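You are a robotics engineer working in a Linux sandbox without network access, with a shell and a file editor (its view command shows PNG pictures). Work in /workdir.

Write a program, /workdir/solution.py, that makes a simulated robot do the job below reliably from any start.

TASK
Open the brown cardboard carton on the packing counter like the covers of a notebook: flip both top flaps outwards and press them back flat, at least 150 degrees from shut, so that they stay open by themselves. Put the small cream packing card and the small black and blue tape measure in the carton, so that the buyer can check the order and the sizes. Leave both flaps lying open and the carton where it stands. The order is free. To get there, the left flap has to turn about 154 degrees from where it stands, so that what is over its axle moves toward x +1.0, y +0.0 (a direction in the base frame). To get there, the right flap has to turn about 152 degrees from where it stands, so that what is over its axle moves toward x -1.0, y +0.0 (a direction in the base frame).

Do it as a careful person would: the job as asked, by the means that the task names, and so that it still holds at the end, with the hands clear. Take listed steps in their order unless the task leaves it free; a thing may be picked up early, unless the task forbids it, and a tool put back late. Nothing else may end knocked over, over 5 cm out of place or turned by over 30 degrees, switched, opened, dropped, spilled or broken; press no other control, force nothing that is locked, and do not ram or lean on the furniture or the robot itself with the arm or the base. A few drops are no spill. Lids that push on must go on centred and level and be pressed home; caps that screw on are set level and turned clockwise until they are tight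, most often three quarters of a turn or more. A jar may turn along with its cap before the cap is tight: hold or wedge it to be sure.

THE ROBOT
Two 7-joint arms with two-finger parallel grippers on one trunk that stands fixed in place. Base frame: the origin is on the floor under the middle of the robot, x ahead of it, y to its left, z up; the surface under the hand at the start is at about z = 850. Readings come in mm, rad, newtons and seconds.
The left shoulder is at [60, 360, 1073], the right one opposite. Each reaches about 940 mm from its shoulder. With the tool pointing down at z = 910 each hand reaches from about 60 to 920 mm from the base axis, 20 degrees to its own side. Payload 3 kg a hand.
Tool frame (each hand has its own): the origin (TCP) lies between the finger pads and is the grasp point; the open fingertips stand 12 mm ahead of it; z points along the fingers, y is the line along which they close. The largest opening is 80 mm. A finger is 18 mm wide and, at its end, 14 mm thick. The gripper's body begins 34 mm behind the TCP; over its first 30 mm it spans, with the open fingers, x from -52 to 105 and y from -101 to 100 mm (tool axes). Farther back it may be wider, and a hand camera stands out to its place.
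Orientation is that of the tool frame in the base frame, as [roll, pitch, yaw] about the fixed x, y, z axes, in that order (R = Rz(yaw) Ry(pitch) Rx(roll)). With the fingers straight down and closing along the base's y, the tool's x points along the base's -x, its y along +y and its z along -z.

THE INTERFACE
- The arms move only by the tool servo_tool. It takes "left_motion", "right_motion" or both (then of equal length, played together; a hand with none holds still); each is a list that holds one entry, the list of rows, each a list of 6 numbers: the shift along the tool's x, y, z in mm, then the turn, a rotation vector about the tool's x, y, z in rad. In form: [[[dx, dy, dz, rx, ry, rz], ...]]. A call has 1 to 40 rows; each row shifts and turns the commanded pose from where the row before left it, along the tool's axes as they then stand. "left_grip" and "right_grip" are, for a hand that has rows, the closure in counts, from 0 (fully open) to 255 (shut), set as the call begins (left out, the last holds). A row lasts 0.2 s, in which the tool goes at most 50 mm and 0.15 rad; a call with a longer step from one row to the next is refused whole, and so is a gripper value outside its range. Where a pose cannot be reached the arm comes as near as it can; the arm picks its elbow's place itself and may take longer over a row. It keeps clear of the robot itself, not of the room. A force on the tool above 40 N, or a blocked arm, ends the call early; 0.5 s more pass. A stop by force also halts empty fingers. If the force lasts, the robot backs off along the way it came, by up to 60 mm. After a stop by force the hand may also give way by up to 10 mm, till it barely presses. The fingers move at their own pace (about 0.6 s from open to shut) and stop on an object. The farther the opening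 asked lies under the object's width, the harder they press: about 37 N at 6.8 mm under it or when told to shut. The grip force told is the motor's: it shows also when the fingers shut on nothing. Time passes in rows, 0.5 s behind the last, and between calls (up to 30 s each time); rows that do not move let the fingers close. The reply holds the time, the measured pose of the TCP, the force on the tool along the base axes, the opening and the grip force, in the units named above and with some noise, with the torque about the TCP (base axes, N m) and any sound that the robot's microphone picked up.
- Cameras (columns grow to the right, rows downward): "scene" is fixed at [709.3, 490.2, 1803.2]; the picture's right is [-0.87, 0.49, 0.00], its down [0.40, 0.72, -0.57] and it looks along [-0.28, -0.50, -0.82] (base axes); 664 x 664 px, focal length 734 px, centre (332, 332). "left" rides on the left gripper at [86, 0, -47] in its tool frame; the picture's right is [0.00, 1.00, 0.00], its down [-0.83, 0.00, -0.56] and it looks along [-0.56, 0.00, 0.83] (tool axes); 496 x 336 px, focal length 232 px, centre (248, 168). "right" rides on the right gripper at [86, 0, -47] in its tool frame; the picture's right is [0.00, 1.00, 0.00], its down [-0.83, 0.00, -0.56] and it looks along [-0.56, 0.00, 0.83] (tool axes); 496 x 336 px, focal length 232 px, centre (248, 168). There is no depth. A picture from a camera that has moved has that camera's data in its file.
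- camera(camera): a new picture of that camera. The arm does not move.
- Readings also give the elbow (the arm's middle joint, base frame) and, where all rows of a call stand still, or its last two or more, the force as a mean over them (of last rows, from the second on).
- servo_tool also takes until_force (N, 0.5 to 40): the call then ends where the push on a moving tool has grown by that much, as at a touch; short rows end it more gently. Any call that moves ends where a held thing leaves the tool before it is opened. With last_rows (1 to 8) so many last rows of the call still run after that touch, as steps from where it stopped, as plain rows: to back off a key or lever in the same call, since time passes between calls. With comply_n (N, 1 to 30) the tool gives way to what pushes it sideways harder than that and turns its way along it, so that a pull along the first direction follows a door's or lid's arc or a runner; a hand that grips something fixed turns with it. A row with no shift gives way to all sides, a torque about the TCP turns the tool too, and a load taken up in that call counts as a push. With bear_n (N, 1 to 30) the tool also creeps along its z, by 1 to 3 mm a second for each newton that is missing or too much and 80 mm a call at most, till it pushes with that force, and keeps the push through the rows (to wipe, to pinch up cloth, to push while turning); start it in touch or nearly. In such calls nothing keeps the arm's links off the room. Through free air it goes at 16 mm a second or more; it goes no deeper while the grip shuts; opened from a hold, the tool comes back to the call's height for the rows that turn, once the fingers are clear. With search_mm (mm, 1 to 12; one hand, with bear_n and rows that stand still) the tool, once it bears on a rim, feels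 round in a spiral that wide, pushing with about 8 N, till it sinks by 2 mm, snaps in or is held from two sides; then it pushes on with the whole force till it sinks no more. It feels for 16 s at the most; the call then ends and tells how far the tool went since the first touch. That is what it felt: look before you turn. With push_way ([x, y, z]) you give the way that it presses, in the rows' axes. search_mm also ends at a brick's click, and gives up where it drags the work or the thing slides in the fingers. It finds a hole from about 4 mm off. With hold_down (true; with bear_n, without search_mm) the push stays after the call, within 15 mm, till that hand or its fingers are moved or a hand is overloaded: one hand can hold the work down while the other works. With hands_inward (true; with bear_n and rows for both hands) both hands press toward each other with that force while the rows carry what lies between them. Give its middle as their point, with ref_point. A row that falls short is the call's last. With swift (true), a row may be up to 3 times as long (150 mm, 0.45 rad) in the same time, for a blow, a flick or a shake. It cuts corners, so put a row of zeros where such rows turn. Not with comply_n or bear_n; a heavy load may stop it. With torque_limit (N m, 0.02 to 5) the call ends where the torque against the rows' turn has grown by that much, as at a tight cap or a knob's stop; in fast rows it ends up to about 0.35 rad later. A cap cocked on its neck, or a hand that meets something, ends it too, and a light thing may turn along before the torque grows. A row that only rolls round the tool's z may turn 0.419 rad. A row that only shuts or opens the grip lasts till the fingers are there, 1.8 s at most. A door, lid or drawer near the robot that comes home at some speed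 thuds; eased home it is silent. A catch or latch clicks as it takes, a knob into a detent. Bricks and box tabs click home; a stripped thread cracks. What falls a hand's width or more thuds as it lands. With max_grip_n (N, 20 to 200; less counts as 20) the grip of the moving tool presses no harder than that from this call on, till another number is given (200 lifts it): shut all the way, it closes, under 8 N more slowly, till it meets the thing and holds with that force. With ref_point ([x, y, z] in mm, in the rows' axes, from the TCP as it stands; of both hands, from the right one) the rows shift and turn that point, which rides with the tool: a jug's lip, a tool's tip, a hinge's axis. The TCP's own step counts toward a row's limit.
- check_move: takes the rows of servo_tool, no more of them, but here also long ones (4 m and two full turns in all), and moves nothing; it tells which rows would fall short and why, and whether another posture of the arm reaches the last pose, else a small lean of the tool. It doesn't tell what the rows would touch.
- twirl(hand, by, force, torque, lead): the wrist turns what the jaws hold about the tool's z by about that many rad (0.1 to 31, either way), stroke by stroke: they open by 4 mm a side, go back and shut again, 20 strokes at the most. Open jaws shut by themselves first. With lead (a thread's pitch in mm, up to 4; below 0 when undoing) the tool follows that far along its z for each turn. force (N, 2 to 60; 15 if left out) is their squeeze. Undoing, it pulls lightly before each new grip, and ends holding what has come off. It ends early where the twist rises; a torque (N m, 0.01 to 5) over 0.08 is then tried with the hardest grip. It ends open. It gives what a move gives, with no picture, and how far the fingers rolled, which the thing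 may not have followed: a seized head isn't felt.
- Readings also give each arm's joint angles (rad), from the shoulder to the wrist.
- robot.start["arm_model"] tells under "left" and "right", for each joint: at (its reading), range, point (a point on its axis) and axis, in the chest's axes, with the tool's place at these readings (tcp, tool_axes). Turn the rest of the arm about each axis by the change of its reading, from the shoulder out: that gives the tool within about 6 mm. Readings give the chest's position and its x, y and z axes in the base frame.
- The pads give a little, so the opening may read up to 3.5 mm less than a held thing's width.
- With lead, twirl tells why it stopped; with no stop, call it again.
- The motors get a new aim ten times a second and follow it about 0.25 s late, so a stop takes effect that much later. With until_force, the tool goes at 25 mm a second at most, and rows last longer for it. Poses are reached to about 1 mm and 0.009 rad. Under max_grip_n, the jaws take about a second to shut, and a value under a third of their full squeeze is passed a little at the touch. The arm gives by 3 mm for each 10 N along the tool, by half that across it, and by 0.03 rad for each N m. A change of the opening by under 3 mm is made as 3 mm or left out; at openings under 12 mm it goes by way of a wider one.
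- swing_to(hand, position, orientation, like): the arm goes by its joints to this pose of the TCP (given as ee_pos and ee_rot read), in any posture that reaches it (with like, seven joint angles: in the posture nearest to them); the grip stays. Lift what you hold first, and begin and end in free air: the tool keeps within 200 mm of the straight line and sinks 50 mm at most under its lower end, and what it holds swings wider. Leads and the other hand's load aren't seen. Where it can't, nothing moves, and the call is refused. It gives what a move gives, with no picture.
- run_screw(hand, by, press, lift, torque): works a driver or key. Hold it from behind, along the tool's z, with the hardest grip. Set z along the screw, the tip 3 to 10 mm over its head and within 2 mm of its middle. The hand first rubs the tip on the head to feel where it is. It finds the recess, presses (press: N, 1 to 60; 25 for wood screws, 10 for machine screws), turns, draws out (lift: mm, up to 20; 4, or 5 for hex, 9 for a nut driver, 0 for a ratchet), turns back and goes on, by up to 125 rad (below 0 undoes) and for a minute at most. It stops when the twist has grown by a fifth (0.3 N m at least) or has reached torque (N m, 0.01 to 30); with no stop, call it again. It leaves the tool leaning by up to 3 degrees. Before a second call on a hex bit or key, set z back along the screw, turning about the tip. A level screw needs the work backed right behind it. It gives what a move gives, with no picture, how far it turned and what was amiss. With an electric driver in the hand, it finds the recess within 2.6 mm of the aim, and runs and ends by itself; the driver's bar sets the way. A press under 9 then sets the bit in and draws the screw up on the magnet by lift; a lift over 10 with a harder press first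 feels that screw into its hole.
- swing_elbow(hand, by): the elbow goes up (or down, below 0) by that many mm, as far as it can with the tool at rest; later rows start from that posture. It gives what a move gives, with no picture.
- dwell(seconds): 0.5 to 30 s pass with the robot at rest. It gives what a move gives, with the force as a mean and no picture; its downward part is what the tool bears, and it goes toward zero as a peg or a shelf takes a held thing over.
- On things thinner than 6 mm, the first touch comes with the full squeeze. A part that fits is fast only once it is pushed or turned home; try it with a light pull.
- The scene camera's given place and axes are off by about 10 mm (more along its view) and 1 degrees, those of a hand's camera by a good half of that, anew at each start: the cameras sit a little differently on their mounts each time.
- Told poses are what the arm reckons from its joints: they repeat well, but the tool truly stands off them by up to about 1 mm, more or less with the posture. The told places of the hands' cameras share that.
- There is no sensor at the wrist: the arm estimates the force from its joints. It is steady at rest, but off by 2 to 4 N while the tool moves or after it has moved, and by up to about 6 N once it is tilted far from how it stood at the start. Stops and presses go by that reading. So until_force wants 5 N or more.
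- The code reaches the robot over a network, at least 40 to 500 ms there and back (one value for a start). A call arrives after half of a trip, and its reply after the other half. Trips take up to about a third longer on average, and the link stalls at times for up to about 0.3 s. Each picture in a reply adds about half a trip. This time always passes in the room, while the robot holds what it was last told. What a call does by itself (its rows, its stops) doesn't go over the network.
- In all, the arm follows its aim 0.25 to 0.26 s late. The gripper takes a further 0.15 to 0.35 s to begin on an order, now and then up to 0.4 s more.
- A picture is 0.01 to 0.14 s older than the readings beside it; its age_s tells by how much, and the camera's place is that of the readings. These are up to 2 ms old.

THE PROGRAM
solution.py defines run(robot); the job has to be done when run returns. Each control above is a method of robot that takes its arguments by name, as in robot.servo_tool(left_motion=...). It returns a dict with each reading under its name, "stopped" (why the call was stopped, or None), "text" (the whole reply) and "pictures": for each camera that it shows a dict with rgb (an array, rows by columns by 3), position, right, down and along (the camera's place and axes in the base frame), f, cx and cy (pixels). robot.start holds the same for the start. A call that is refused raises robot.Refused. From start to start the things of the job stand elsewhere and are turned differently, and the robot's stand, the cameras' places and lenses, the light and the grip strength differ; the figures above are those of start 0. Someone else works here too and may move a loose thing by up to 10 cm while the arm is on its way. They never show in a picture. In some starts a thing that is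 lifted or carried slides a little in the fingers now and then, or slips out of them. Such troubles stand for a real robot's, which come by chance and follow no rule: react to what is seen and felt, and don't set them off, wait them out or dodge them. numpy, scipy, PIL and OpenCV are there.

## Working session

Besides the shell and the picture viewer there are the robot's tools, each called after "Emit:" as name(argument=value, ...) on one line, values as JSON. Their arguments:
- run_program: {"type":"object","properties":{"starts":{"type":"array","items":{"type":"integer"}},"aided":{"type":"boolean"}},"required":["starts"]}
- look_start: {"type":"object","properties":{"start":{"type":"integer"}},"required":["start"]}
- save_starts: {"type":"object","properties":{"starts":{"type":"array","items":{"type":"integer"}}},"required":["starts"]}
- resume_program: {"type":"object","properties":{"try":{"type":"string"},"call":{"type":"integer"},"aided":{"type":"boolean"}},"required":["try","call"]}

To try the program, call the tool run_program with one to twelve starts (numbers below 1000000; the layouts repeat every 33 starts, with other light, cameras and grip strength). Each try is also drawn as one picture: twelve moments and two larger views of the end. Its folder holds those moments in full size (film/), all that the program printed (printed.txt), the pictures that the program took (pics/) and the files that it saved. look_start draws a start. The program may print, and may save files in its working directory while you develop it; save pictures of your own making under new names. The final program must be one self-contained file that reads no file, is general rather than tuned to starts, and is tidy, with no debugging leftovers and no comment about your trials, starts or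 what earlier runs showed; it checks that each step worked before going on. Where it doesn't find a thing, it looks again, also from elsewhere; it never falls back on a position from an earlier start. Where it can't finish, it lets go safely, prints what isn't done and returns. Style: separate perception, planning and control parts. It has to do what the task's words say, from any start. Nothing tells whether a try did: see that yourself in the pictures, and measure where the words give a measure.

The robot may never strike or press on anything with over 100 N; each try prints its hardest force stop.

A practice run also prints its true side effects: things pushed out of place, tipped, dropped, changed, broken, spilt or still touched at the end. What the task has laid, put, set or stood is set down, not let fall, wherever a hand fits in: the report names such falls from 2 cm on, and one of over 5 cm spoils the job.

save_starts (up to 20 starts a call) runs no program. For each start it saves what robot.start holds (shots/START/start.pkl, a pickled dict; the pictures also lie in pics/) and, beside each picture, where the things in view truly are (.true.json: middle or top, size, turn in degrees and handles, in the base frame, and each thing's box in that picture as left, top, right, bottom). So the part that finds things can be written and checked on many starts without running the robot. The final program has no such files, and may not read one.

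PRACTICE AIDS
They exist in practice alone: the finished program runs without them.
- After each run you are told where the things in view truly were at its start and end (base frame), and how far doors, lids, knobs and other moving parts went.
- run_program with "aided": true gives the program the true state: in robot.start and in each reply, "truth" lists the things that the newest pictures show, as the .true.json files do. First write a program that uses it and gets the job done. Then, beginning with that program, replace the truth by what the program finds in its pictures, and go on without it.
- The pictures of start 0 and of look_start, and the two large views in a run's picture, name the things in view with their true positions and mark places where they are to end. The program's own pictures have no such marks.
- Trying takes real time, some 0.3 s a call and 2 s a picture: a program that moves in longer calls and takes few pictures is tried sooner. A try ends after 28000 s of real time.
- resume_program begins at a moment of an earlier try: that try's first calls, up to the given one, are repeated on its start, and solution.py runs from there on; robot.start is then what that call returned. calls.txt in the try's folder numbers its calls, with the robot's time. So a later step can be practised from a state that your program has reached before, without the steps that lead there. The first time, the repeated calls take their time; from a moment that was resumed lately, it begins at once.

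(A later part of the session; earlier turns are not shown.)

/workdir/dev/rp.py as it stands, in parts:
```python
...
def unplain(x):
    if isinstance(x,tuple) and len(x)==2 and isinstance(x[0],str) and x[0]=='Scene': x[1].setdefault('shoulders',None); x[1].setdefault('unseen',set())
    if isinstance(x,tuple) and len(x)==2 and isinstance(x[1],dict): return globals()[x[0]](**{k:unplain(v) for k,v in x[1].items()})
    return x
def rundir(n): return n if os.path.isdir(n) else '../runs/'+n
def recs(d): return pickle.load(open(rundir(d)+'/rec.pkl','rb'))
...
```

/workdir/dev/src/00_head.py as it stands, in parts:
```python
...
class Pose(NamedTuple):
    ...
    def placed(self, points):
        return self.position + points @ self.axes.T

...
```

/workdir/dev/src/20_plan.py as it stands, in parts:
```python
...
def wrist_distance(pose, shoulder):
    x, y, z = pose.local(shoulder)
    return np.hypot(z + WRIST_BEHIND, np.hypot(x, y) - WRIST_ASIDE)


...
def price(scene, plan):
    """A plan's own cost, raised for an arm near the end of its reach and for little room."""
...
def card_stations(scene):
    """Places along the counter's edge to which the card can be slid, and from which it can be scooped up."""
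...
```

```bash
cd /workdir; cat dev/src/11_things.py
```

```text
def warmth(view):
    """High on cardboard and on the card; linear in the colours, so that blur does not shift its edges."""
    return view.colour[..., 1] - view.colour[..., 2]


def cardboard(view):
    red, green, blue = np.moveaxis(view.colour, 2, 0)
    return ramp((red - blue) / (red + 0.12), 0.12, 0.5) * ramp((green - blue) / (red + 0.12), 0.02, 0.1)


def unlettered(image):
    return cv2.morphologyEx(image, cv2.MORPH_CLOSE, np.ones((5, 5)))


def cream(view):
    red, green, blue = np.moveaxis(view.colour, 2, 0)
    yellowish = ramp((green - blue) / (green + 0.05), 0.015, 0.06) * ramp(blue / (red + 0.01), 0.55, 0.7)
    return unlettered(yellowish * ramp(green, 0.35, 0.55))


def card_tone(view, card):
    """High on a card that lies about here; low on the white counter, and on the darker floor of its own hue."""
    green = view.colour[..., 1]
    paper = np.clip(np.percentile(sample(green, view.project(patch(card.hull())[None])), 75), 0.6, 1.2)
    return 1.6 * unlettered((np.maximum(warmth(view), 0) + 0.03) * ramp(green / paper, 0.5, 0.85))


def lettering(view, card):
    """High all over the written part of a card that lies about here; it shows even where glare takes the colour."""
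    size = int(20 * view.pixels_per_mm(card.middle)) | 1
    paper = cv2.morphologyEx(view.colour, cv2.MORPH_CLOSE, np.ones((size // 3 + 1,) * 2))
    bright = cv2.erode(paper[..., 1], np.ones((3, 3)))
    ink = ramp(paper[..., 2] - view.colour[..., 2], 0.03, 0.1) * ramp(bright, 0.8, 0.95)
    return cv2.morphologyEx(ink, cv2.MORPH_CLOSE, cv2.getStructuringElement(cv2.MORPH_ELLIPSE, (size, size)))


def shaded_cream(view):
    """High on the card even in the carton's shade, where the cardboard is dark brown."""
    red, green, blue = np.moveaxis(view.colour, 2, 0)
    pale = ramp(blue / (red + 0.02), 0.45, 0.6) * ramp(green / (red + 0.02), 0.7, 0.8)
    return pale * ramp(blue / (red + 0.02), 0.97, 0.9) * ramp(green, 0.08, 0.14)


def yellow(view):
    red, green, blue = np.moveaxis(view.colour, 2, 0)
    return ramp(green / (red + 0.02), 0.72, 0.78) * ramp(blue / (red + 0.02), 0.65, 0.45)


def black_or_blue(view):
    red, _, blue = np.moveaxis(view.colour, 2, 0)
    return ramp(red, 0.7, 0.2) * ramp((red - blue) / (red + 0.12), 0.35, 0.15)


def grey_or_blue(view):
    """High on the tape measure in the carton's shade, where all else is brown, red or yellow."""
    red, _, blue = np.moveaxis(view.colour, 2, 0)
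    return ramp(red, 0.6, 0.4) * ramp(blue / (red + 0.01), 0.65, 0.8)


def blueness(view):
    red, _, blue = np.moveaxis(view.colour, 2, 0)
    return ramp((blue - red) / (blue + 0.1), 0.15, 0.35)


def silhouette(view, hull):
    """Points along the outline of a convex body, as weights on its corners, and the outline's normals there."""
    pixels = view.project(hull)
    ring = cv2.convexHull(pixels.astype(np.float32), returnPoints=False)[:, 0]
    corners, weights, normals = np.eye(len(hull)), [], []
    for i, j in zip(ring, np.roll(ring, -1)):
        fewest = np.sqrt(np.linalg.norm(hull[j] - hull[i]))
        count = int(np.clip(np.linalg.norm(pixels[j] - pixels[i]) / 8, fewest, 3 * fewest))
        part = (np.arange(count)[:, None] + 0.5) / count
        weights.append((1 - part) * corners[i] + part * corners[j])
        normals.append(np.tile(unit(pixels[j] - pixels[i] + 1e-9)[::-1] * [1, -1], (count, 1)))
    return np.concatenate(weights), np.concatenate(normals)


def across_outline(view, image, points, normals, steps):
    """The image at these steps (in pixels) out from each point of an outline, and which points are in view."""
    lines = view.project(points)[:, None] + normals[:, None] * steps[:, None]
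    return sample(image, lines), sample(view.clear, lines).min(1) > 0.99


def stands_out(views, images, hull, margin, shifts=np.zeros((1, 3))):
    """For each shift of a body: by how much the images are higher just inside of its outline than just outside."""
    total, count = 0.0, 10
    for view, image in zip(views, images):
        weights, normals = silhouette(view, hull)
        steps = np.array([-1, 1]) * max(margin * view.pixels_per_mm(hull.mean(0)), 2.0)
        points = (weights @ hull + shifts[:, None]).reshape(-1, 3)
        values, seen = across_outline(view, image, points, np.tile(normals, (len(shifts), 1)), steps)
        total = total + ((values[:, 0] - values[:, 1]) * seen).reshape(len(shifts), -1).sum(1)
        count = count + seen.reshape(len(shifts), -1).sum(1)
    return total / count


def edge_offsets(view, image, points, normals, reach):
    """How far out from each point the image falls off, whether it does, and whether the point is in view."""
    reach = np.ceil(max(reach * view.pixels_per_mm(points.mean(0)), 2.0))
    steps = np.arange(-reach - 2, reach + 2.1, 0.5)
    profile, seen = across_outline(view, image, points, normals, steps)
    fall = profile[:, :-8] - profile[:, 8:]
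    best = np.argmax(fall * (1 - 0.2 * np.abs(steps[4:-4]) / reach), axis=1)
    window = profile[np.arange(len(points))[:, None], best[:, None] + np.arange(9)]
    drops = np.maximum(window[:, :-1] - window[:, 1:], 0) + 1e-6
    offsets = steps[best] + drops @ (np.arange(8) + 0.5) * 0.5 / drops.sum(1)
    return offsets, seen & (window[:, 0] - window[:, -1] > np.maximum(0.35 * window[:, 0], 0.03)), seen


def fit_outline(views, images, guess, spreads, hulls_of, reaches, fewest=30):
    """Change the fields of `guess` that `spreads` names, till its outline lies on the images' edges.

    Gives the result and the share of its outline's points in view (`fewest` at least) that lie on an edge.
    """
    first, spread = np.array([getattr(guess, name) for name in spreads]), np.array(list(spreads.values()))

    def model(scaled):
        return replace(guess, **dict(zip(spreads, first + scaled * spread)))

    def misses(scaled, targets):
        hulls = hulls_of(model(scaled))
        return np.concatenate([scaled] + [np.sum((view.project(weights @ hulls[part]) - pixels) * normals, axis=1)
                                          for view, part, weights, pixels, normals in targets])

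    scaled = np.zeros(len(spreads))
    for reach in reaches:
        targets, in_view = [], 0
        for (view, image), (part, hull) in itertools.product(zip(views, images), enumerate(hulls_of(model(scaled)))):
            weights, normals = silhouette(view, hull)
            offsets, found, seen = edge_offsets(view, image, weights @ hull, normals, reach)
            pixels = view.project(weights @ hull) + offsets[:, None] * normals
            targets.append((view, part, weights[found], pixels[found], normals[found]))
            in_view += seen.sum()
        scaled = least_squares(misses, scaled, args=(targets,), loss="cauchy", f_scale=reach / 5).x
    tolerance = max(1.5, 3.0 * max(view.pixels_per_mm(hulls_of(guess)[0].mean(0)) for view in views))
    return model(scaled), np.sum(np.abs(misses(scaled, targets)[len(spreads):]) < tolerance) / max(in_view, fewest)


def level_grid(low, high, pitch, z):
    x, y = np.meshgrid(np.arange(low[0], high[0], pitch), np.arange(low[1], high[1], pitch), indexing="ij")
    return np.stack([x, y, np.full(x.shape, z)], axis=-1)


def blobs(views, images, low, high, z, least_width):
    """The patches that the images agree on at a height, each as x, y, short side, long side, yaw of the short side."""
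    pitch = 3.0
    grid = level_grid(low, high, pitch, z)
    total, count = 0.0, 0.0
    for view, image in zip(views, images):
        pixels = view.project(grid)
        seen = sample(view.clear, pixels) > 0.99
        total, count = total + sample(image, pixels) * seen, count + seen
    mask = ndimage.binary_closing(total > 0.55 * np.maximum(count, 1), iterations=3)
    labels, number = ndimage.label(ndimage.binary_opening(mask, iterations=int(least_width / pitch / 2)))
    result = []
    for label in range(1, number + 1):
        (x, y), (a, b), angle = cv2.minAreaRect(grid[labels == label][:, :2].astype(np.float32))
        result.append((x, y, min(a, b), max(a, b), folded(deg(angle) + (np.pi / 2 if a > b else 0))))
    return result


def best_fit(fits, least_support):
    thing, support = max(fits, key=lambda fit: fit[1], default=(None, 0.0))
    return thing if support > least_support else None


def colour_share(views, colour, points, if_hidden):
    """How much of what the views show of these points has a colour."""
    coloured, seen = 3.0 * if_hidden, 3.0
    for view in views:
        pixels = view.project(points[None])
        clear = sample(view.clear, pixels)
        coloured, seen = coloured + np.sum(clear * (sample(colour(view), pixels) > 0.3)), seen + clear.sum()
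    return coloured / seen


def fit_carton(views, guess):
    """One view cannot tell the flaps' angles well, so it leaves them as they are."""
    images, spreads = [warmth(view) for view in views], {"x": 30, "y": 30, "yaw": 0.2}
    if len(views) > 1:
        spreads.update(plus_angle=0.3, minus_angle=0.3)
        for side in (-1, 1):
            angles = np.append(guess.angle(side), deg(np.arange(0, 171, 5)))
            flaps = [guess.with_angle(side, angle).flap(side) for angle in angles]
            scores = np.concatenate([stands_out(views, images, flap, 8.0) for flap in flaps])
            if scores.max() > max(1.3 * scores[0], 0.08):
                guess = guess.with_angle(side, angles[scores.argmax()])
    carton, support = fit_outline(views, images, guess, spreads, lambda carton: carton.hulls()[1:], (16, 8, 4, 4))
    brown = min(colour_share(views, cardboard, patch(carton.flap(side), 30.0), 1) for side in (-1, 1))
    return carton, support * min(brown / 0.6, 1.0)


def brown_patches(views):
    patches = blobs(views, [cardboard(view) for view in views], (100, -700), (1150, 800), HINGE + 8, 40)
    return sorted((patch for patch in patches if patch[3] > 250), key=lambda patch: -patch[2] * patch[3])


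def find_carton(views, scene=None, last=None):
    """The carton with its flaps' angles: near where it was last seen, or else wherever it stands."""
    carton = best_fit([fit_carton(views, last)], 0.55) if last else None
    if carton or len(views) < 2:
        return carton
    guesses = []
    for x, y, _, _, yaw in brown_patches(views):
        yaws = (last.yaw, last.yaw + folded(yaw - last.yaw)) if last else (yaw,)
        shifts = np.arange(-1.5, 1.6, 0.25) * FLAP_WIDTH if last else (0,)
        guesses += [Carton(*(np.array([x, y]) + shift * heading(yaw)[:2]), yaw, 0.2, 0.2)
                    for yaw, shift in itertools.product(yaws, shifts)]
    return best_fit([fit_carton(views, guess) for guess in guesses], 0.55)


def places(views, scene):
    """Where a loose thing may lie, as views, corners and height: in or on the carton, and on the counter."""
    middle = scene.carton.middle[:2]
    around = [view.without(scene.carton.hulls()) for view in views]
    return [(views, middle - 300, middle + 300, SHIRTS), (around, (scene.edge, -900), (scene.wall, 900), TOP)]


def fit_card(views, images, guess, hull_of=Card.hull):
    spreads = {"x": 30, "y": 30, "yaw": 0.3}
    card, support = fit_outline(views, images, guess, spreads, lambda card: [hull_of(card)], (18, 9, 4, 4))
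    return replace(card, yaw=folded(card.yaw)), support


def fit_lying_card(views, guess, carton):
    if guess.level == SHIRTS:
        return fit_card(views, [cream(view) for view in views], guess, lambda card: carton.draped(card.hull()))
    fits = [fit_card(views, [card_tone(view, guess) for view in views], guess)]
    if fits[0][1] < 0.6:
        fits.append(fit_card(views, [lettering(view, guess) for view in views], guess, partial(Card.hull, margin=6)))
    return max(fits, key=lambda fit: fit[1])


def card_guesses(views, low, high, level):
    patches = blobs(views, [cream(view) for view in views], low, high, level, 25)
    return [Card(x, y, yaw, level) for x, y, short, long, yaw in patches if 70 < long < 170 and short < 110]


def search_card(views, scene):
    for some, low, high, level in places(views, scene):
        for guess in card_guesses(some, low, high, level):
            if scene.carton.bears(guess) if level == SHIRTS else not scene.carton.holds(guess):
                card, support = fit_lying_card(some, guess, scene.carton)
                if max(colour_share([view], cream, patch(card.hull()), 0) for view in some) > 0.45:
                    yield card, support


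def search_ends(views, carton, ends, colour, length, faces):
    """Places between the shirts and an end wall, each with how much more of a colour it shows than the rest there.

    A face is `length` long, and reaches from its low edge to its high one, which are given along the carton and up.
    """
    across = np.arange(-108, 109, 4.0)
    for view in views:
        image = colour(view)
        for end, face in itertools.product(ends, faces):
            points = np.array([[carton.point(part, end * along, FLOOR + up) for part in across]
                               for along, up in np.linspace(*face, 5)])
            pixels = view.project(points)
            entry = end * carton.local(view.on_level(pixels, SHIRTS + 4))[..., 1]
            seen = sample(view.clear, pixels) * (entry > SHIRTS_HALF_LENGTH + 2) * (entry < HALF_LENGTH - 7)
            shown = sample(image, pixels) * seen
            for middle in across[np.abs(across) < HALF_WIDTH - length / 2]:
                within = np.abs(across - middle) < length / 2
                score = shown[:, within].sum() / max(seen[:, within].sum(), 2.2 * within.sum())
                score -= (shown[:, ~within].sum() + 1) / (seen[:, ~within].sum() + 2)
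                yield carton.point(middle, end * END_PLACE, 0)[:2], score


def standing_cards(views, scene):
    """In an end of the carton, the card leans on the wall, stands upright, or leans on the shirts."""
    faces = [((160, 28), (174, 58)), ((155, 35), (159, 70)), ((150, 35), (141, 65))]
    for place, score in search_ends(views, scene.carton, scene.free_ends("tape"), shaded_cream, CARD_LENGTH, faces):
        yield Card(*place, scene.carton.yaw + np.pi / 2, FLOOR), score


def card_near(views, scene, place):
    return best_fit([fit_lying_card(views, place, scene.carton)], 0.6)


def find_card(views, scene, last=None):
    """The card: near where it is expected, or else wherever it is, even if glare hides it in most of the views."""
    standing = best_fit(standing_cards(views, scene), 0.5)
    return (last and (standing if last.level == FLOOR else card_near(views, scene, last))
            or best_fit(search_card(views, scene), 0.5)
            or best_fit([fit for view in views for fit in search_card([view], scene)], 0.65)
            or standing)


def find_held_card(view, pose):
    """The corners, in the tool frame, of the card in the fingers of a hand at this pose; or None."""
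    between_pads = Pose(pose.position, np.roll(pose.axes, 1, axis=1))
    views = [view.without(pose.placed(hand_corners(SHUT))).within(between_pads)]
    guesses = [replace(guess, yaw=guess.yaw + twist) for guess in card_guesses(views, (-100, -170), (170, 170), 0.0)
               for twist in deg([0, -25, 25, 90])]
    fits = [fit_card(views, [cream(view)], guess) for guess in guesses]
    card = best_fit([fit for fit in fits if fit[0].gaps(np.zeros((1, 3))) < 15], 0.6)
    return card and np.roll(card.hull(), -1, axis=1)


def fit_tape(views, images, guess):
    spreads = {"x": 30, "y": 30, "yaw": 0.5}
    return fit_outline(views, images, guess, spreads, lambda tape: [tape.hull()], (8, 5, 4, 4), fewest=20)


def shows_blue(views, tape):
    points = tape.middle + (tape.hull() - tape.middle) * np.linspace(0.1, 1, 10)[:, None, None]
    return max(sample(blueness(view), view.project(points)).mean() for view in views) > 0.02


def best_outline(views, images, seed):
    """The place near a seed, and the yaw, at which the tape measure's outline stands out the most."""
    shifts = level_grid((-30, -30), (31, 31), 5.0, 0.0).reshape(-1, 3)
    tapes = [replace(seed, yaw=yaw) for yaw in deg(np.arange(0, 180 if seed.upright else 360, 15))]
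    scores = np.array([stands_out(views, images, tape.hull(), 5.0, shifts) for tape in tapes])
    tape, shift = np.unravel_index(scores.argmax(), scores.shape)
    return replace(tapes[tape], x=seed.x + shifts[shift, 0], y=seed.y + shifts[shift, 1])


def standing_tapes(views, scene):
    """In an end of the carton, the round top of the tape measure shows."""
    ends, top = scene.free_ends("card"), ((152, 60), (172, 60))
    for place, score in search_ends(views, scene.carton, ends, grey_or_blue, TAPE_LENGTH - 10, [top]):
        yield Tape(*place, scene.carton.yaw, FLOOR, True), score


def search_tape(views, scene, last):
    """The tape measure on the counter or on the shirts: near where it is expected, or else wherever it is."""
    images, found = [black_or_blue(view) for view in views], []
    solid = [ramp(image, 0.1, 0.7) for image in images]

    def showing(tape, masked):
        hidden = [scene.carton.may_hide(tape.middle, view.position) for view in views]
        return [part if hide else view for view, part, hide in zip(views, masked, hidden)]

    for masked, low, high, level in places(views, scene):
        seeds = []
        for upright in (True, False):
            patches = blobs(masked, solid, low, high, Tape(0, 0, 0, level, upright).middle[2], 15)
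            seeds += [Tape(x, y, yaw, level, upright) for x, y, _, long, yaw in patches if 35 < long < 130]
        seeds = [seed for seed in seeds if shows_blue(masked, seed)]
        if last and last.level == level:
            if tape := best_fit([fit_tape(showing(last, masked), images, last)], 0.8):
                return tape
            seeds += [replace(last, upright=upright) for upright in (True, False)]
        for seed in seeds:
            some = showing(seed, masked)
            tape, support = fit_tape(some, images, best_outline(some, images, seed))
            found.append((tape, support * stands_out(some, images, tape.hull(), 4.0)[0]))
    tape, known = best_fit(found, 0.22), scene.known("tape")
    # From afar, standing and lying may look alike; but it cannot have fallen over without moving.
    unmoved = tape and known and len(views) > 1 and np.hypot(tape.x - known.x, tape.y - known.y) < 25
    return known if unmoved else tape


def find_tape(views, scene, last=None):
    standing = best_fit(standing_tapes(views, scene), 0.65)
    return last and last.level == FLOOR and standing or search_tape(views, scene, last) or standing


def find_bottle(views, scene, last=None):
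    """The bottle, if it stands upright: by its yellow cap."""
    images = [yellow(view) for view in views]
    patches = blobs(views, images, (scene.edge, -900), (scene.wall, 900), Bottle(0, 0).middle[2], 12)
    fits = [fit_outline(views, [warmth(view) for view in views], Bottle(x, y), {"x": 20, "y": 20},
                        lambda bottle: [bottle.hull()], (12, 6, 3)) for x, y, _, long, _ in patches if long < 110]
    return best_fit([fit for fit in fits if stands_out(views, images, fit[0].hull(), 5.0) > 0.35], 0.5)


FINDERS = {"carton": find_carton, "tape": find_tape, "card": find_card, "bottle": find_bottle}
```

```bash
cd /workdir/dev; cat > t56.py <<'E'
exec(open('/workdir/dev/rp.py').read())
def scene_before_card(d):
    R=recs(d); log=open(rundir(d)+'/log.txt').read()
    import re
    i=int(re.findall(r'\[(\d+)\] find_card',log.split('\nput_card')[0])[-1])
    sc=unplain(R[i]['args'][0]); 
    if R[i]['res']: sc.card=unplain(R[i]['res'])
    return sc
if __name__=='__main__':
  for d in sys.argv[1:]:
    sc=scene_before_card(d); print(d,'edge %.0f'%sc.edge,sc.card,sc.carton)
    P=[p for p in card_stations(sc) if p.room>0]
    best={}
    for p in P:
        k=(p.hand,round(p.goal[0].y),np.sign(p.goal[1]))
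        if k not in best or price(sc,p)<price(sc,best[k]): best[k]=p
    for k,p in sorted(best.items()):
        w=[wrist_distance(q,sc.shoulders[p.hand]) for q in p.path]
        wr=p.legs[1][1].placed(np.array([0,0,-210.]))
        print('  ',k[0],k[1],'skew %3.0f'%np.degrees(p.goal[1]),'cost %4.0f room %3.0f price %4.0f'%(p.cost,p.room,price(sc,p)),'w',np.round(w).astype(int),'wrist',wr.round())
E
python3 t56.py 078_start290 078_start296 076_start312 078_start285
```

```text
078_start290 edge 245 Card(x=np.float64(359.77437437379945), y=np.float64(-320.0160337178228), yaw=np.float64(-0.006178437325164987), level=850.0) Carton(x=np.float64(467.18318890029224), y=np.float64(100.55772932367162), yaw=np.float64(0.0021208928338010895), plus_angle=np.float64(2.871814881512237), minus_angle=np.float64(2.923336719889638))
   left -482 skew -30 cost 1082 room   1 price 1297 w [609 633 651 647 646 645 658] wrist [  98. -351.  974.]
   left -482 skew  30 cost 1062 room   1 price 5902 w [927 915 900 898 898 897 903] wrist [  98. -613.  974.]
   left -464 skew -30 cost  987 room   1 price 1202 w [591 615 633 630 628 627 641] wrist [  98. -333.  974.]
   left -464 skew  30 cost  967 room   1 price 5420 w [909 897 882 880 880 879 885] wrist [  98. -595.  974.]
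   left -446 skew -30 cost  641 room   1 price  856 w [573 597 616 612 610 610 623] wrist [  98. -315.  974.]
   left -446 skew  30 cost  621 room   1 price 4688 w [891 879 864 862 862 861 867] wrist [  98. -577.  974.]
   left -428 skew -30 cost  710 room   1 price  925 w [555 580 598 594 593 592 606] wrist [  98. -297.  974.]
   left -428 skew  30 cost  690 room   1 price 4370 w [873 861 846 844 844 843 849] wrist [  98. -559.  974.]
   left -410 skew -40 cost  360 room   7 price  399 w [521 549 569 564 562 561 579] wrist [ 115. -249.  962.]
   left -410 skew  30 cost  340 room   7 price 3456 w [855 843 828 826 826 825 831] wrist [  98. -541.  974.]
   left -392 skew -30 cost  279 room  15 price  293 w [519 545 563 559 557 557 572] wrist [  98. -261.  974.]
   left -392 skew  30 cost  259 room  19 price 2954 w [837 825 810 808 808 807 813] wrist [  98. -523.  974.]
   left -374 skew -30 cost  258 room  23 price  258 w [501 527 546 542 540 539 555] wrist [  98. -243.  974.]
   left -374 skew  30 cost  238 room  23 price 2543 w [819 807 792 790 790 789 795] wrist [  98. -505.  974.]
   left -356 skew -30 cost  254 room  23 price  254 w [483 510 528 524 522 521 537] wrist [  98. -225.  974.]
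   left -356 skew  30 cost  234 room  23 price 2152 w [801 789 774 773 772 771 777] wrist [  98. -487.  974.]
   left -338 skew -30 cost  251 room  23 price  251 w [466 492 511 507 505 504 520] wrist [  98. -207.  974.]
   left -338 skew  30 cost  231 room  23 price 1762 w [783 772 756 755 754 753 760] wrist [  98. -469.  974.]
   left -320 skew -30 cost  247 room  23 price  247 w [448 475 494 489 487 486 503] wrist [  98. -189.  974.]
   left -320 skew  30 cost  227 room  23 price 1372 w [765 754 738 737 736 735 742] wrist [  98. -451.  974.]
   left -302 skew -30 cost  251 room  23 price  251 w [430 457 477 472 470 469 486] wrist [  98. -171.  974.]
   left -302 skew  30 cost  231 room  23 price  988 w [747 736 720 719 718 717 724] wrist [  98. -433.  974.]
   left -284 skew -30 cost  254 room  23 price  254 w [412 440 459 455 452 451 470] wrist [  98. -153.  974.]
   left -284 skew  30 cost  234 room  23 price  605 w [729 718 702 701 700 700 706] wrist [  98. -415.  974.]
   left -266 skew -30 cost  276 room  23 price  276 w [395 423 442 437 435 431 441] wrist [  98. -135.  974.]
   left -266 skew  30 cost  238 room  23 price  293 w [711 700 685 683 682 682 688] wrist [  98. -397.  974.]
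   left -248 skew -30 cost  279 room  23 price  279 w [377 406 425 420 418 413 424] wrist [  98. -117.  974.]
   left -248 skew  30 cost  241 room  23 price  269 w [694 682 667 665 664 664 670] wrist [  98. -379.  974.]
   left -230 skew -30 cost  283 room  23 price  283 w [359 388 408 403 401 396 407] wrist [ 98. -99. 974.]
   left -230 skew  30 cost  245 room  23 price  246 w [676 664 649 647 646 646 653] wrist [  98. -361.  974.]
   left -212 skew -30 cost  287 room  16 price  298 w [341 371 391 386 383 378 390] wrist [ 98. -81. 974.]
   left -212 skew  30 cost  249 room  23 price  249 w [658 646 631 629 628 628 635] wrist [  98. -343.  974.]
   left -194 skew -30 cost  290 room   4 price  413 w [324 354 375 369 366 361 373] wrist [ 98. -63. 974.]
   left -194 skew  30 cost  252 room  13 price  272 w [640 628 613 611 610 610 617] wrist [  98. -325.  974.]
   left -176 skew  30 cost  560 room   7 price  599 w [622 610 595 593 592 594 600] wrist [  98. -307.  974.]
   left -158 skew  30 cost  563 room   1 price  767 w [604 593 577 575 574 577 582] wrist [  98. -289.  974.]
   left -140 skew  30 cost  526 room   0 price  752 w [586 575 559 557 556 556 564] wrist [  98. -271.  974.]
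   left -122 skew  30 cost  471 room   0 price  703 w [568 557 541 539 538 538 546] wrist [  98. -253.  974.]
   left -104 skew  30 cost  475 room   0 price  707 w [550 539 524 521 520 520 528] wrist [  98. -235.  974.]
   right -482 skew -30 cost  882 room   1 price 4723 w [39 41 72 67 69 69 96] wrist [  98. -351.  974.]
   right -482 skew  50 cost  862 room   1 price 1077 w [283 278 266 261 258 257 277] wrist [ 136. -669.  947.]
   right -464 skew -46 cost  787 room   1 price 4529 w [ 44  65  72  56  48  44 103] wrist [ 128. -287.  953.]
   right -464 skew  50 cost  767 room   1 price  990 w [265 261 249 243 241 240 261] wrist [ 136. -651.  947.]
   right -446 skew -46 cost  441 room   1 price 3994 w [ 61  76  79  63  56  53 107] wrist [ 128. -269.  953.]
   right -446 skew  50 cost  421 room   1 price  670 w [247 244 232 226 223 222 245] wrist [ 136. -633.  947.]
   right -428 skew -46 cost  510 room   1 price 3802 w [ 79  89  88  74  68  65 115] wrist [ 128. -251.  953.]
   right -428 skew  50 cost  490 room   1 price  770 w [229 226 215 209 206 205 229] wrist [ 136. -615.  947.]
   right -410 skew -46 cost  160 room   6 price 2968 w [ 97 104  99  87  82  79 124] wrist [ 128. -233.  953.]
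   right -410 skew  50 cost  158 room   2 price  744 w [211 209 199 192 189 189 203] wrist [ 136. -597.  947.]
   right -392 skew -46 cost   97 room   6 price 2535 w [115 119 113 102  97  96 118] wrist [ 128. -215.  953.]
   right -392 skew  50 cost   77 room   2 price 1035 w [193 192 182 175 171 171 187] wrist [ 136. -579.  947.]
   right -374 skew -46 cost   76 room   6 price 2158 w [133 135 127 117 113 113 133] wrist [ 128. -197.  953.]
   right -374 skew  50 cost   56 room   2 price 1386 w [175 175 166 158 154 154 171] wrist [ 136. -561.  947.]
   right -356 skew -46 cost   72 room   6 price 1799 w [151 151 142 133 129 130 148] wrist [ 128. -179.  953.]
   right -356 skew  50 cost   34 room   2 price 1750 w [157 159 151 142 138 136 169] wrist [ 136. -543.  947.]
   right -338 skew -46 cost   69 room   6 price 1432 w [169 168 158 150 146 147 164] wrist [ 128. -161.  953.]
   right -338 skew  50 cost   31 room   2 price 2103 w [139 143 136 126 121 120 156] wrist [ 136. -525.  947.]
   right -320 skew -46 cost   65 room   6 price 1060 w [187 185 174 167 163 165 180] wrist [ 128. -143.  953.]
   right -320 skew  50 cost   27 room   2 price 2445 w [121 127 121 111 106 103 144] wrist [ 136. -507.  947.]
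   right -302 skew -46 cost   69 room   6 price  692 w [205 202 190 184 181 182 197] wrist [ 128. -125.  953.]
   right -302 skew  50 cost   31 room   2 price 2779 w [103 112 108  96  91  88 133] wrist [ 136. -489.  947.]
   right -284 skew -46 cost   72 room   6 price  321 w [223 219 207 201 198 200 213] wrist [ 128. -107.  953.]
   right -284 skew  50 cost   34 room   2 price 3088 w [ 85  97  97  83  77  74 123] wrist [ 136. -471.  947.]
   right -266 skew -46 cost   76 room   6 price  161 w [241 236 224 218 216 217 230] wrist [128. -89. 953.]
   right -266 skew  50 cost   38 room   2 price 3353 w [ 67  84  87  72  65  62 116] wrist [ 136. -453.  947.]
   right -248 skew -40 cost   79 room  13 price  154 w [237 231 218 212 210 213 225] wrist [115. -87. 962.]
   right -248 skew  50 cost   41 room   2 price 3617 w [ 50  73  80  64  57  53 111] wrist [ 136. -435.  947.]
   right -230 skew -40 cost   83 room   5 price  177 w [255 249 235 230 227 231 242] wrist [115. -69. 962.]
   right -230 skew  30 cost   45 room  23 price 3560 w [45 44 77 72 75 75 99] wrist [  98. -361.  974.]
   right -212 skew -30 cost   87 room  16 price  157 w [235 228 213 208 206 211 222] wrist [ 98. -81. 974.]
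   right -212 skew  30 cost   49 room  23 price 3368 w [ 59  53  88  84  89  90 108] wrist [  98. -343.  974.]
   right -194 skew -30 cost   90 room   4 price  245 w [253 246 231 226 224 228 239] wrist [ 98. -63. 974.]
   right -194 skew  30 cost   52 room  13 price 3191 w [ 69  63  98  95 101 102 117] wrist [  98. -325.  974.]
   right -176 skew  30 cost  342 room   1 price 3506 w [ 70  72 107 103 107 107 126] wrist [  98. -307.  974.]
   right -158 skew  40 cost  345 room   0 price 3507 w [ 71  79 111 107 109 110 130] wrist [ 115. -319.  962.]
   right -140 skew  40 cost  326 room   0 price 3244 w [ 83  91 124 120 124 124 142] wrist [ 115. -301.  962.]
   right -122 skew  40 cost  271 room   0 price 3053 w [ 89 103 136 132 136 136 153] wrist [ 115. -283.  962.]
   right -104 skew  46 cost  275 room   0 price 2847 w [ 99 113 144 140 142 142 161] wrist [ 128. -281.  953.]
078_start296 edge 246 Card(x=np.float64(360.03762432760516), y=np.float64(-369.4608272655955), yaw=np.float64(-0.012941103413252497), level=850.0) Carton(x=np.float64(473.75367625769), y=np.float64(50.85915926861557), yaw=np.float64(-0.0009411895833826825), plus_angle=np.float64(2.890239064829088), minus_angle=np.float64(2.934509861824368))
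   left -549 skew -46 cost  857 room   0 price 1138 w [653 679 699 695 693 692 708] wrist [ 128. -372.  953.]
   left -549 skew  30 cost  837 room   0 price 7145 w [995 982 967 966 965 965 970] wrist [  99. -680.  974.]
   left -531 skew -46 cost  864 room   0 price 1120 w [635 662 682 678 676 675 691] wrist [ 128. -354.  953.]
   left -531 skew  30 cost  844 room   0 price 6766 w [977 964 949 948 947 947 952] wrist [  99. -662.  974.]
   left -513 skew -46 cost  892 room   0 price 1124 w [617 644 665 660 659 658 674] wrist [ 128. -336.  953.]
   left -513 skew  30 cost  872 room   0 price 6407 w [959 946 931 930 929 929 934] wrist [  99. -644.  974.]
   left -495 skew -30 cost  846 room   0 price 1078 w [622 646 664 661 659 658 671] wrist [  99. -364.  974.]
   left -495 skew  30 cost  826 room   0 price 5974 w [941 929 913 912 911 911 916] wrist [  99. -626.  974.]
   left -477 skew -30 cost  724 room   0 price  956 w [604 628 646 643 641 641 654] wrist [  99. -346.  974.]
   left -477 skew  30 cost  704 room   0 price 5466 w [923 911 895 894 893 893 898] wrist [  99. -608.  974.]
   left -459 skew -46 cost  358 room   6 price  415 w [565 593 613 609 607 606 623] wrist [ 128. -282.  953.]
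   left -459 skew  30 cost  338 room   6 price 4530 w [905 893 877 876 875 875 880] wrist [  99. -590.  974.]
   left -441 skew -30 cost  284 room  14 price  302 w [568 593 611 608 606 605 619] wrist [  99. -310.  974.]
   left -441 skew  30 cost  264 room  17 price 4027 w [887 875 859 858 857 857 862] wrist [  99. -572.  974.]
   left -423 skew -30 cost  258 room  23 price  258 w [551 576 594 590 588 588 602] wrist [  99. -292.  974.]
   left -423 skew  30 cost  238 room  23 price 3607 w [869 857 841 840 839 839 845] wrist [  99. -554.  974.]
   left -405 skew -30 cost  254 room  23 price  254 w [533 558 576 573 571 570 585] wrist [  99. -274.  974.]
   left -405 skew  30 cost  234 room  23 price 3216 w [851 839 823 822 821 821 827] wrist [  99. -536.  974.]
   left -387 skew -30 cost  251 room  23 price  251 w [515 540 559 555 553 552 568] wrist [  99. -256.  974.]
   left -387 skew  30 cost  231 room  23 price 2826 w [833 821 806 804 803 803 809] wrist [  99. -518.  974.]
   left -369 skew -30 cost  247 room  23 price  247 w [497 523 542 537 536 535 550] wrist [  99. -238.  974.]
   left -369 skew  30 cost  227 room  23 price 2436 w [815 803 788 786 785 785 791] wrist [  99. -500.  974.]
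   left -351 skew -30 cost  251 room  23 price  251 w [479 505 524 520 518 517 533] wrist [  99. -220.  974.]
   left -351 skew  30 cost  231 room  23 price 2052 w [797 785 770 768 767 767 773] wrist [  99. -482.  974.]
   left -333 skew -30 cost  254 room  23 price  254 w [461 488 507 503 501 500 516] wrist [  99. -202.  974.]
   left -333 skew  30 cost  234 room  23 price 1669 w [779 767 752 750 749 749 755] wrist [  99. -464.  974.]
   left -315 skew -30 cost  258 room  16 price  270 w [444 471 490 485 483 482 499] wrist [  99. -184.  974.]
   left -315 skew  30 cost  238 room  23 price 1286 w [761 749 734 732 731 731 737] wrist [  99. -446.  974.]
   left -297 skew -30 cost  279 room  23 price  279 w [426 453 472 468 466 461 472] wrist [  99. -166.  974.]
   left -297 skew  30 cost  241 room  23 price  903 w [743 731 716 714 713 713 720] wrist [  99. -428.  974.]
   left -279 skew -30 cost  283 room  23 price  283 w [408 436 455 450 448 444 454] wrist [  99. -148.  974.]
   left -279 skew  30 cost  245 room  23 price  520 w [725 713 698 696 695 695 702] wrist [  99. -410.  974.]
   left -261 skew -30 cost  287 room  19 price  289 w [390 419 438 433 431 426 437] wrist [  99. -130.  974.]
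   left -261 skew  30 cost  249 room  23 price  297 w [707 695 680 678 677 677 684] wrist [  99. -392.  974.]
   left -243 skew -30 cost  290 room   6 price  331 w [372 401 421 416 414 409 420] wrist [  99. -112.  974.]
   left -243 skew  30 cost  252 room  13 price  293 w [689 678 662 660 659 659 666] wrist [  99. -374.  974.]
   left -225 skew  30 cost  564 room   7 price  604 w [671 660 644 642 641 644 649] wrist [  99. -356.  974.]
   left -207 skew  30 cost  575 room   1 price  771 w [653 642 626 624 623 626 631] wrist [  99. -338.  974.]
   left -189 skew  30 cost  564 room   1 price  766 w [635 624 608 606 605 608 613] wrist [  99. -320.  974.]
   left -171 skew  30 cost  457 room   1 price  660 w [617 606 591 589 588 590 595] wrist [  99. -302.  974.]
   left -153 skew  30 cost  461 room   1 price  664 w [599 588 573 571 570 572 577] wrist [  99. -284.  974.]
   right -549 skew -30 cost  657 room   0 price 3849 w [ 70  75 110 105 109 108 129] wrist [  99. -418.  974.]
   right -549 skew  30 cost  637 room   0 price  869 w [276 268 254 249 247 246 263] wrist [  99. -680.  974.]
   right -531 skew -30 cost  664 room   0 price 3942 w [ 71  66 101  98 104 104 120] wrist [  99. -400.  974.]
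   right -531 skew  40 cost  644 room   0 price  876 w [296 289 275 271 269 268 285] wrist [ 116. -692.  962.]
   right -513 skew -30 cost  692 room   0 price 4170 w [ 62  57  91  88  94  94 111] wrist [  99. -382.  974.]
   right -513 skew  40 cost  672 room   0 price  904 w [278 272 258 253 251 250 268] wrist [ 116. -674.  962.]
   right -495 skew -30 cost  646 room   0 price 4324 w [ 49  48  81  77  80  80 102] wrist [  99. -364.  974.]
   right -495 skew  46 cost  626 room   0 price  858 w [282 277 264 259 256 256 275] wrist [ 128. -673.  953.]
   right -477 skew -30 cost  524 room   0 price 4457 w [36 39 70 64 65 65 94] wrist [  99. -346.  974.]
   right -477 skew  50 cost  504 room   0 price  736 w [278 274 262 257 254 253 273] wrist [ 137. -664.  947.]
   right -459 skew -46 cost  158 room   6 price 3683 w [ 48  67  74  58  50  47 104] wrist [ 128. -282.  953.]
   right -459 skew  46 cost  138 room   5 price  234 w [246 242 229 224 221 220 242] wrist [ 128. -637.  953.]
< truncated lines 134-209 >
...st [ 128. -473.  953.]
   right -650 skew  30 cost  639 room   0 price  872 w [376 367 352 348 347 346 359] wrist [  99. -781.  974.]
   right -632 skew -46 cost  656 room   0 price 3016 w [109 125 157 153 156 155 173] wrist [ 128. -455.  953.]
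   right -632 skew  30 cost  636 room   0 price  868 w [358 349 334 330 329 328 341] wrist [  99. -763.  974.]
   right -614 skew -46 cost  695 room   0 price 3286 w [ 98 112 143 139 141 141 160] wrist [ 128. -437.  953.]
   right -614 skew  30 cost  675 room   0 price  907 w [340 331 316 313 311 310 324] wrist [  99. -745.  974.]
   right -596 skew -40 cost  530 room   0 price 3306 w [ 90 102 135 131 135 135 153] wrist [ 116. -435.  962.]
   right -596 skew  30 cost  510 room   0 price  743 w [322 314 299 295 293 292 307] wrist [  99. -727.  974.]
   right -578 skew -40 cost  309 room   0 price 3237 w [ 82  90 123 119 123 123 141] wrist [ 116. -417.  962.]
   right -578 skew  30 cost  289 room   0 price  521 w [304 296 281 277 275 275 290] wrist [  99. -709.  974.]
   right -560 skew -40 cost  101 room  10 price 3093 w [ 70  78 110 106 108 108 130] wrist [ 116. -399.  962.]
   right -560 skew  40 cost   81 room  11 price  108 w [324 317 303 299 297 296 312] wrist [ 116. -721.  962.]
   right -542 skew -30 cost   77 room  18 price 3016 w [ 71  71 106 103 108 107 126] wrist [  99. -411.  974.]
   right -542 skew  30 cost   57 room  23 price   67 w [268 261 246 242 239 239 256] wrist [  99. -673.  974.]
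   right -524 skew -30 cost   58 room  23 price 3185 w [ 68  62  97  94 100 101 116] wrist [  99. -393.  974.]
   right -524 skew  40 cost   38 room  13 price   59 w [288 282 268 263 261 260 278] wrist [ 116. -685.  962.]
   right -506 skew -30 cost   54 room  23 price 3383 w [ 57  53  87  84  88  89 107] wrist [  99. -375.  974.]
   right -506 skew  40 cost   34 room  13 price   59 w [271 264 250 246 243 243 261] wrist [ 116. -667.  962.]
   right -488 skew -30 cost   51 room  23 price 3580 w [44 44 76 71 74 74 99] wrist [  99. -357.  974.]
   right -488 skew  46 cost   31 room   6 price   72 w [275 269 256 251 249 248 268] wrist [ 128. -665.  953.]
   right -470 skew -46 cost   47 room   6 price 3744 w [ 38  62  72  55  48  44 103] wrist [ 128. -293.  953.]
   right -470 skew  46 cost   27 room   6 price   90 w [257 252 239 234 231 230 251] wrist [ 128. -647.  953.]
   right -452 skew -46 cost   51 room   6 price 3485 w [ 55  72  77  61  53  50 106] wrist [ 128. -275.  953.]
   right -452 skew  46 cost   31 room   6 price  120 w [239 234 222 216 214 213 235] wrist [ 128. -629.  953.]
   right -434 skew -46 cost   72 room   6 price 3314 w [73 85 85 71 64 59 89] wrist [ 128. -257.  953.]
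   right -434 skew  50 cost   34 room   2 price  260 w [235 232 221 215 212 211 234] wrist [ 137. -621.  947.]
   right -416 skew -46 cost   76 room   6 price 2979 w [ 91  99  96  83  77  75 101] wrist [ 128. -239.  953.]
   right -416 skew  50 cost   56 room   2 price  517 w [217 215 204 197 194 195 209] wrist [ 137. -603.  947.]
   right -398 skew -40 cost   79 room  12 price 3090 w [88 93 87 75 69 70 95] wrist [ 116. -237.  962.]
   right -398 skew  50 cost   59 room   2 price  890 w [199 198 188 181 177 177 193] wrist [ 137. -585.  947.]
   right -380 skew -40 cost   83 room   2 price 2905 w [106 108 100  89  84  87 109] wrist [ 116. -219.  962.]
   right -380 skew  50 cost   63 room   2 price 1266 w [181 181 172 164 160 160 177] wrist [ 137. -567.  947.]
   right -362 skew -40 cost   87 room   3 price 2543 w [123 124 115 105 100 104 123] wrist [ 116. -201.  962.]
   right -362 skew  50 cost   49 room   2 price 1639 w [163 164 156 147 143 142 174] wrist [ 137. -549.  947.]
   right -344 skew -30 cost   90 room   4 price 2997 w [104 104  94  83  78  85 105] wrist [  99. -213.  974.]
   right -344 skew  50 cost   52 room   2 price 2001 w [145 148 141 131 127 125 161] wrist [ 137. -531.  947.]
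   right -326 skew  50 cost  359 room   2 price 2661 w [127 132 126 116 111 109 131] wrist [ 137. -513.  947.]
   right -308 skew  50 cost  346 room   0 price 3036 w [109 117 113 101  96  93 137] wrist [ 137. -495.  947.]
   right -290 skew  50 cost  251 room   0 price 3258 w [ 91 102 101  87  81  79 127] wrist [ 137. -477.  947.]
   right -272 skew  50 cost  246 room   0 price 3532 w [ 73  88  90  76  69  66 119] wrist [ 137. -459.  947.]
   right -254 skew  50 cost  249 room   0 price 3764 w [ 55  76  83  67  60  56 113] wrist [ 137. -441.  947.]
078_start285 edge 296 Card(x=np.float64(410.0032714466893), y=np.float64(-320.66463080920215), yaw=np.float64(0.0045286577567478226), level=850.0) Carton(x=np.float64(562.8519014627834), y=np.float64(78.72577650353495), yaw=np.float64(0.3008100407157142), plus_angle=np.float64(2.870672255156894), minus_angle=np.float64(2.939075593562889))
   left -501 skew -46 cost  858 room   3 price  992 w [614 641 664 659 658 658 679] wrist [ 178. -324.  953.]
   left -501 skew  30 cost  838 room   3 price 5987 w [946 934 920 919 918 919 928] wrist [ 149. -632.  974.]
   left -483 skew -30 cost  854 room   3 price  982 w [615 639 659 656 655 656 673] wrist [ 149. -352.  974.]
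   left -483 skew  30 cost  834 room   3 price 5596 w [928 916 902 901 900 901 910] wrist [ 149. -614.  974.]
   left -465 skew -30 cost  690 room   3 price  818 w [597 622 642 638 637 638 656] wrist [ 149. -334.  974.]
   left -465 skew  30 cost  670 room   3 price 5045 w [910 898 884 883 882 883 892] wrist [ 149. -596.  974.]
   left -447 skew -30 cost  617 room   6 price  658 w [579 604 625 621 620 621 639] wrist [ 149. -316.  974.]
   left -447 skew  30 cost  597 room   3 price 4584 w [892 880 866 865 864 865 875] wrist [ 149. -578.  974.]
   left -429 skew -30 cost  528 room   7 price  567 w [562 587 607 604 602 603 622] wrist [ 149. -298.  974.]
   left -429 skew  30 cost  508 room   3 price 4109 w [874 862 848 847 846 847 857] wrist [ 149. -560.  974.]
   left -411 skew -30 cost  358 room  14 price  376 w [544 569 590 586 585 586 606] wrist [ 149. -280.  974.]
   left -411 skew  30 cost  338 room  11 price 3450 w [856 844 830 829 828 830 839] wrist [ 149. -542.  974.]
   left -393 skew -30 cost  281 room  22 price  281 w [526 552 573 569 568 569 589] wrist [ 149. -262.  974.]
   left -393 skew  30 cost  261 room  23 price 2961 w [838 826 813 811 811 812 821] wrist [ 149. -524.  974.]
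   left -375 skew -30 cost  258 room  23 price  258 w [509 535 556 552 550 551 572] wrist [ 149. -244.  974.]
   left -375 skew  30 cost  238 room  23 price 2550 w [820 808 795 793 793 794 804] wrist [ 149. -506.  974.]
   left -357 skew -30 cost  254 room  23 price  254 w [491 517 539 535 533 534 556] wrist [ 149. -226.  974.]
   left -357 skew  30 cost  234 room  23 price 2160 w [802 790 777 775 775 776 786] wrist [ 149. -488.  974.]
   left -339 skew -30 cost  251 room  23 price  251 w [473 500 522 518 516 517 539] wrist [ 149. -208.  974.]
   left -339 skew  30 cost  231 room  23 price 1769 w [784 772 759 757 757 758 768] wrist [ 149. -470.  974.]
   left -321 skew -30 cost  247 room  23 price  247 w [456 483 505 500 499 500 523] wrist [ 149. -190.  974.]
   left -321 skew  30 cost  227 room  23 price 1379 w [766 754 741 739 739 740 751] wrist [ 149. -452.  974.]
   left -303 skew -30 cost  251 room  23 price  251 w [438 466 488 483 482 483 506] wrist [ 149. -172.  974.]
   left -303 skew  30 cost  231 room  23 price  996 w [748 736 723 721 721 722 733] wrist [ 149. -434.  974.]
   left -285 skew -30 cost  254 room  23 price  254 w [421 449 471 467 465 466 490] wrist [ 149. -154.  974.]
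   left -285 skew  30 cost  234 room  23 price  612 w [730 718 705 704 703 704 715] wrist [ 149. -416.  974.]
   left -267 skew -30 cost  276 room  23 price  276 w [404 432 455 450 448 445 459] wrist [ 149. -136.  974.]
   left -267 skew  30 cost  238 room  19 price  297 w [712 700 687 686 685 686 698] wrist [ 149. -398.  974.]
   left -249 skew -30 cost  279 room  23 price  279 w [386 415 438 433 431 428 442] wrist [ 149. -118.  974.]
   left -249 skew  30 cost  259 room  18 price  294 w [694 683 670 668 667 671 678] wrist [ 149. -380.  974.]
   left -231 skew -40 cost  283 room  12 price  307 w [360 393 418 412 409 402 418] wrist [166. -70. 962.]
   left -231 skew  30 cost  263 room  14 price  283 w [676 665 652 650 649 653 660] wrist [ 149. -362.  974.]
   left -213 skew -46 cost  335 room   6 price  377 w [344 379 406 399 396 385 402] wrist [178. -36. 953.]
   left -213 skew  30 cost  315 room   7 price  353 w [658 647 634 632 631 635 643] wrist [ 149. -344.  974.]
   left -195 skew -40 cost  435 room   2 price  598 w [327 361 387 380 378 369 386] wrist [166. -34. 962.]
   left -195 skew  30 cost  415 room   2 price  576 w [640 629 616 614 613 617 625] wrist [ 149. -326.  974.]
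   left -177 skew -30 cost  457 room   0 price  686 w [318 349 373 367 365 361 377] wrist [149. -46. 974.]
   left -177 skew  30 cost  419 room   0 price  655 w [622 611 598 596 596 597 610] wrist [ 149. -308.  974.]
   left -159 skew -30 cost  483 room   0 price  713 w [301 333 357 351 349 344 361] wrist [149. -28. 974.]
   left -159 skew  30 cost  445 room   0 price  682 w [604 593 581 578 578 579 593] wrist [ 149. -290.  974.]
   left -141 skew -40 cost  469 room   0 price  698 w [279 316 343 335 332 321 340] wrist [166.  20. 962.]
   left -141 skew  30 cost  449 room   0 price  678 w [586 575 563 561 560 564 573] wrist [ 149. -272.  974.]
   left -123 skew -30 cost  478 room   0 price  713 w [267 301 326 320 317 311 330] wrist [149.   8. 974.]
   left -123 skew  30 cost  458 room   0 price  688 w [568 557 545 543 542 546 555] wrist [ 149. -254.  974.]
   left -105 skew -40 cost  499 room   0 price  734 w [249 287 315 307 304 291 310] wrist [166.  56. 962.]
   left -105 skew  30 cost  479 room   0 price  709 w [550 540 527 525 524 528 538] wrist [ 149. -236.  974.]
   right -501 skew -30 cost  658 room   3 price 4001 w [ 58  86 119 112 110 102 145] wrist [ 149. -370.  974.]
   right -501 skew  40 cost  638 room   3 price  766 w [266 261 254 248 247 249 279] wrist [ 166. -662.  962.]
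   right -483 skew -30 cost  654 room   3 price 4356 w [ 42  76 108 100  97  91 139] wrist [ 149. -352.  974.]
   right -483 skew  50 cost  634 room   2 price  808 w [286 283 277 271 269 272 301] wrist [ 187. -670.  947.]
   right -465 skew -46 cost  490 room   3 price 3931 w [ 54  86 105  91  87  90 152] wrist [ 178. -288.  953.]
   right -465 skew  46 cost  470 room   3 price  610 w [253 251 245 239 237 239 271] wrist [ 178. -642.  953.]
   right -447 skew -46 cost  417 room   3 price 3539 w [ 68  93 108  95  91  94 155] wrist [ 178. -270.  953.]
   right -447 skew  46 cost  397 room   3 price  561 w [235 234 228 222 220 223 257] wrist [ 178. -624.  953.]
   right -429 skew -46 cost  328 room   6 price 3020 w [ 85 103 115 102  98 102 160] wrist [ 178. -252.  953.]
   right -429 skew  46 cost  308 room   6 price  438 w [217 217 213 206 204 206 242] wrist [ 178. -606.  953.]
   right -411 skew -46 cost  158 room   6 price 2490 w [101 115 123 112 108 112 167] wrist [ 178. -234.  953.]
   right -411 skew  50 cost  138 room   2 price  407 w [215 216 213 206 203 206 243] wrist [ 187. -598.  947.]
   right -393 skew -46 cost   81 room   6 price 2046 w [118 129 134 123 120 123 175] wrist [ 178. -216.  953.]
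   right -393 skew  50 cost   61 room   2 price  670 w [197 200 198 190 188 190 230] wrist [ 187. -580.  947.]
   right -375 skew -46 cost   58 room   6 price 1713 w [136 143 146 136 133 136 185] wrist [ 178. -198.  953.]
   right -375 skew  50 cost   38 room   2 price  979 w [180 184 183 175 172 175 217] wrist [ 187. -562.  947.]
   right -357 skew -46 cost   54 room   6 price 1405 w [153 158 159 150 147 150 196] wrist [ 178. -180.  953.]
   right -357 skew  50 cost   34 room   2 price 1295 w [162 168 169 160 157 160 206] wrist [ 187. -544.  947.]
   right -339 skew -46 cost   51 room   6 price 1080 w [171 174 173 164 162 165 208] wrist [ 178. -162.  953.]
   right -339 skew  50 cost   31 room   2 price 1595 w [145 153 156 146 143 146 195] wrist [ 187. -526.  947.]
   right -321 skew -46 cost   47 room   6 price  743 w [188 190 187 180 177 180 220] wrist [ 178. -144.  953.]
   right -321 skew  50 cost   27 room   2 price 1918 w [128 139 144 133 130 133 185] wrist [ 187. -508.  947.]
   right -303 skew -46 cost   51 room   6 price  403 w [206 206 203 195 193 196 234] wrist [ 178. -126.  953.]
   right -303 skew  50 cost   31 room   2 price 2285 w [111 126 133 122 118 121 176] wrist [ 187. -490.  947.]
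   right -285 skew -46 cost   54 room   6 price  148 w [224 223 218 212 210 212 248] wrist [ 178. -108.  953.]
   right -285 skew  50 cost   34 room   2 price 2643 w [ 95 113 124 112 108 111 169] wrist [ 187. -472.  947.]
   right -267 skew -46 cost   76 room   6 price  145 w [242 240 234 228 226 230 249] wrist [178. -90. 953.]
   right -267 skew  50 cost   38 room   2 price 2987 w [ 79 103 117 104 100 103 163] wrist [ 187. -454.  947.]
   right -249 skew -46 cost   79 room   6 price  124 w [259 257 250 245 243 246 265] wrist [178. -72. 953.]
   right -249 skew  50 cost   41 room   2 price 3305 w [ 64  95 113  99  95  98 159] wrist [ 187. -436.  947.]
   right -231 skew -40 cost   83 room  12 price  120 w [254 250 243 238 236 241 259] wrist [166. -70. 962.]
   right -231 skew  30 cost   63 room  14 price 3529 w [ 47  80 112 104 102  67 102] wrist [ 149. -362.  974.]
   right -213 skew -46 cost  135 room   6 price  177 w [295 291 284 278 277 280 297] wrist [178. -36. 953.]
   right -213 skew  30 cost  115 room   7 price 3237 w [ 64  90 124 117 115  75 107] wrist [ 149. -344.  974.]
   right -195 skew -40 cost  235 room   2 price  398 w [290 285 277 272 270 275 291] wrist [166. -34. 962.]
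   right -195 skew  30 cost  215 room   2 price 3090 w [ 82 101 136 131 130  83 113] wrist [ 149. -326.  974.]
   right -177 skew -30 cost  257 room   0 price  486 w [269 263 254 249 248 254 271] wrist [149. -46. 974.]
   right -177 skew  30 cost  219 room   0 price 2809 w [ 98 112 148 145 146 127 163] wrist [ 149. -308.  974.]
   right -159 skew -30 cost  283 room   0 price  513 w [287 280 271 267 265 272 288] wrist [149. -28. 974.]
   right -159 skew  30 cost  245 room   0 price 2625 w [108 122 158 156 157 136 171] wrist [ 149. -290.  974.]
   right -141 skew -40 cost  269 room   0 price  498 w [344 337 328 324 322 327 341] wrist [166.  20. 962.]
   right -141 skew  30 cost  249 room   0 price 2665 w [106 130 166 160 157 111 139] wrist [ 149. -272.  974.]
   right -123 skew -30 cost  278 room   0 price  513 w [323 315 305 301 300 306 321] wrist [149.   8. 974.]
   right -123 skew  40 cost  258 room   0 price 2469 w [116 136 169 164 163 123 148] wrist [ 166. -284.  962.]
   right -105 skew -40 cost  299 room   0 price  534 w [380 372 362 358 357 362 375] wrist [166.  56. 962.]
   right -105 skew  40 cost  279 room   0 price 2158 w [131 149 183 179 179 135 159] wrist [ 166. -266.  962.]
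```

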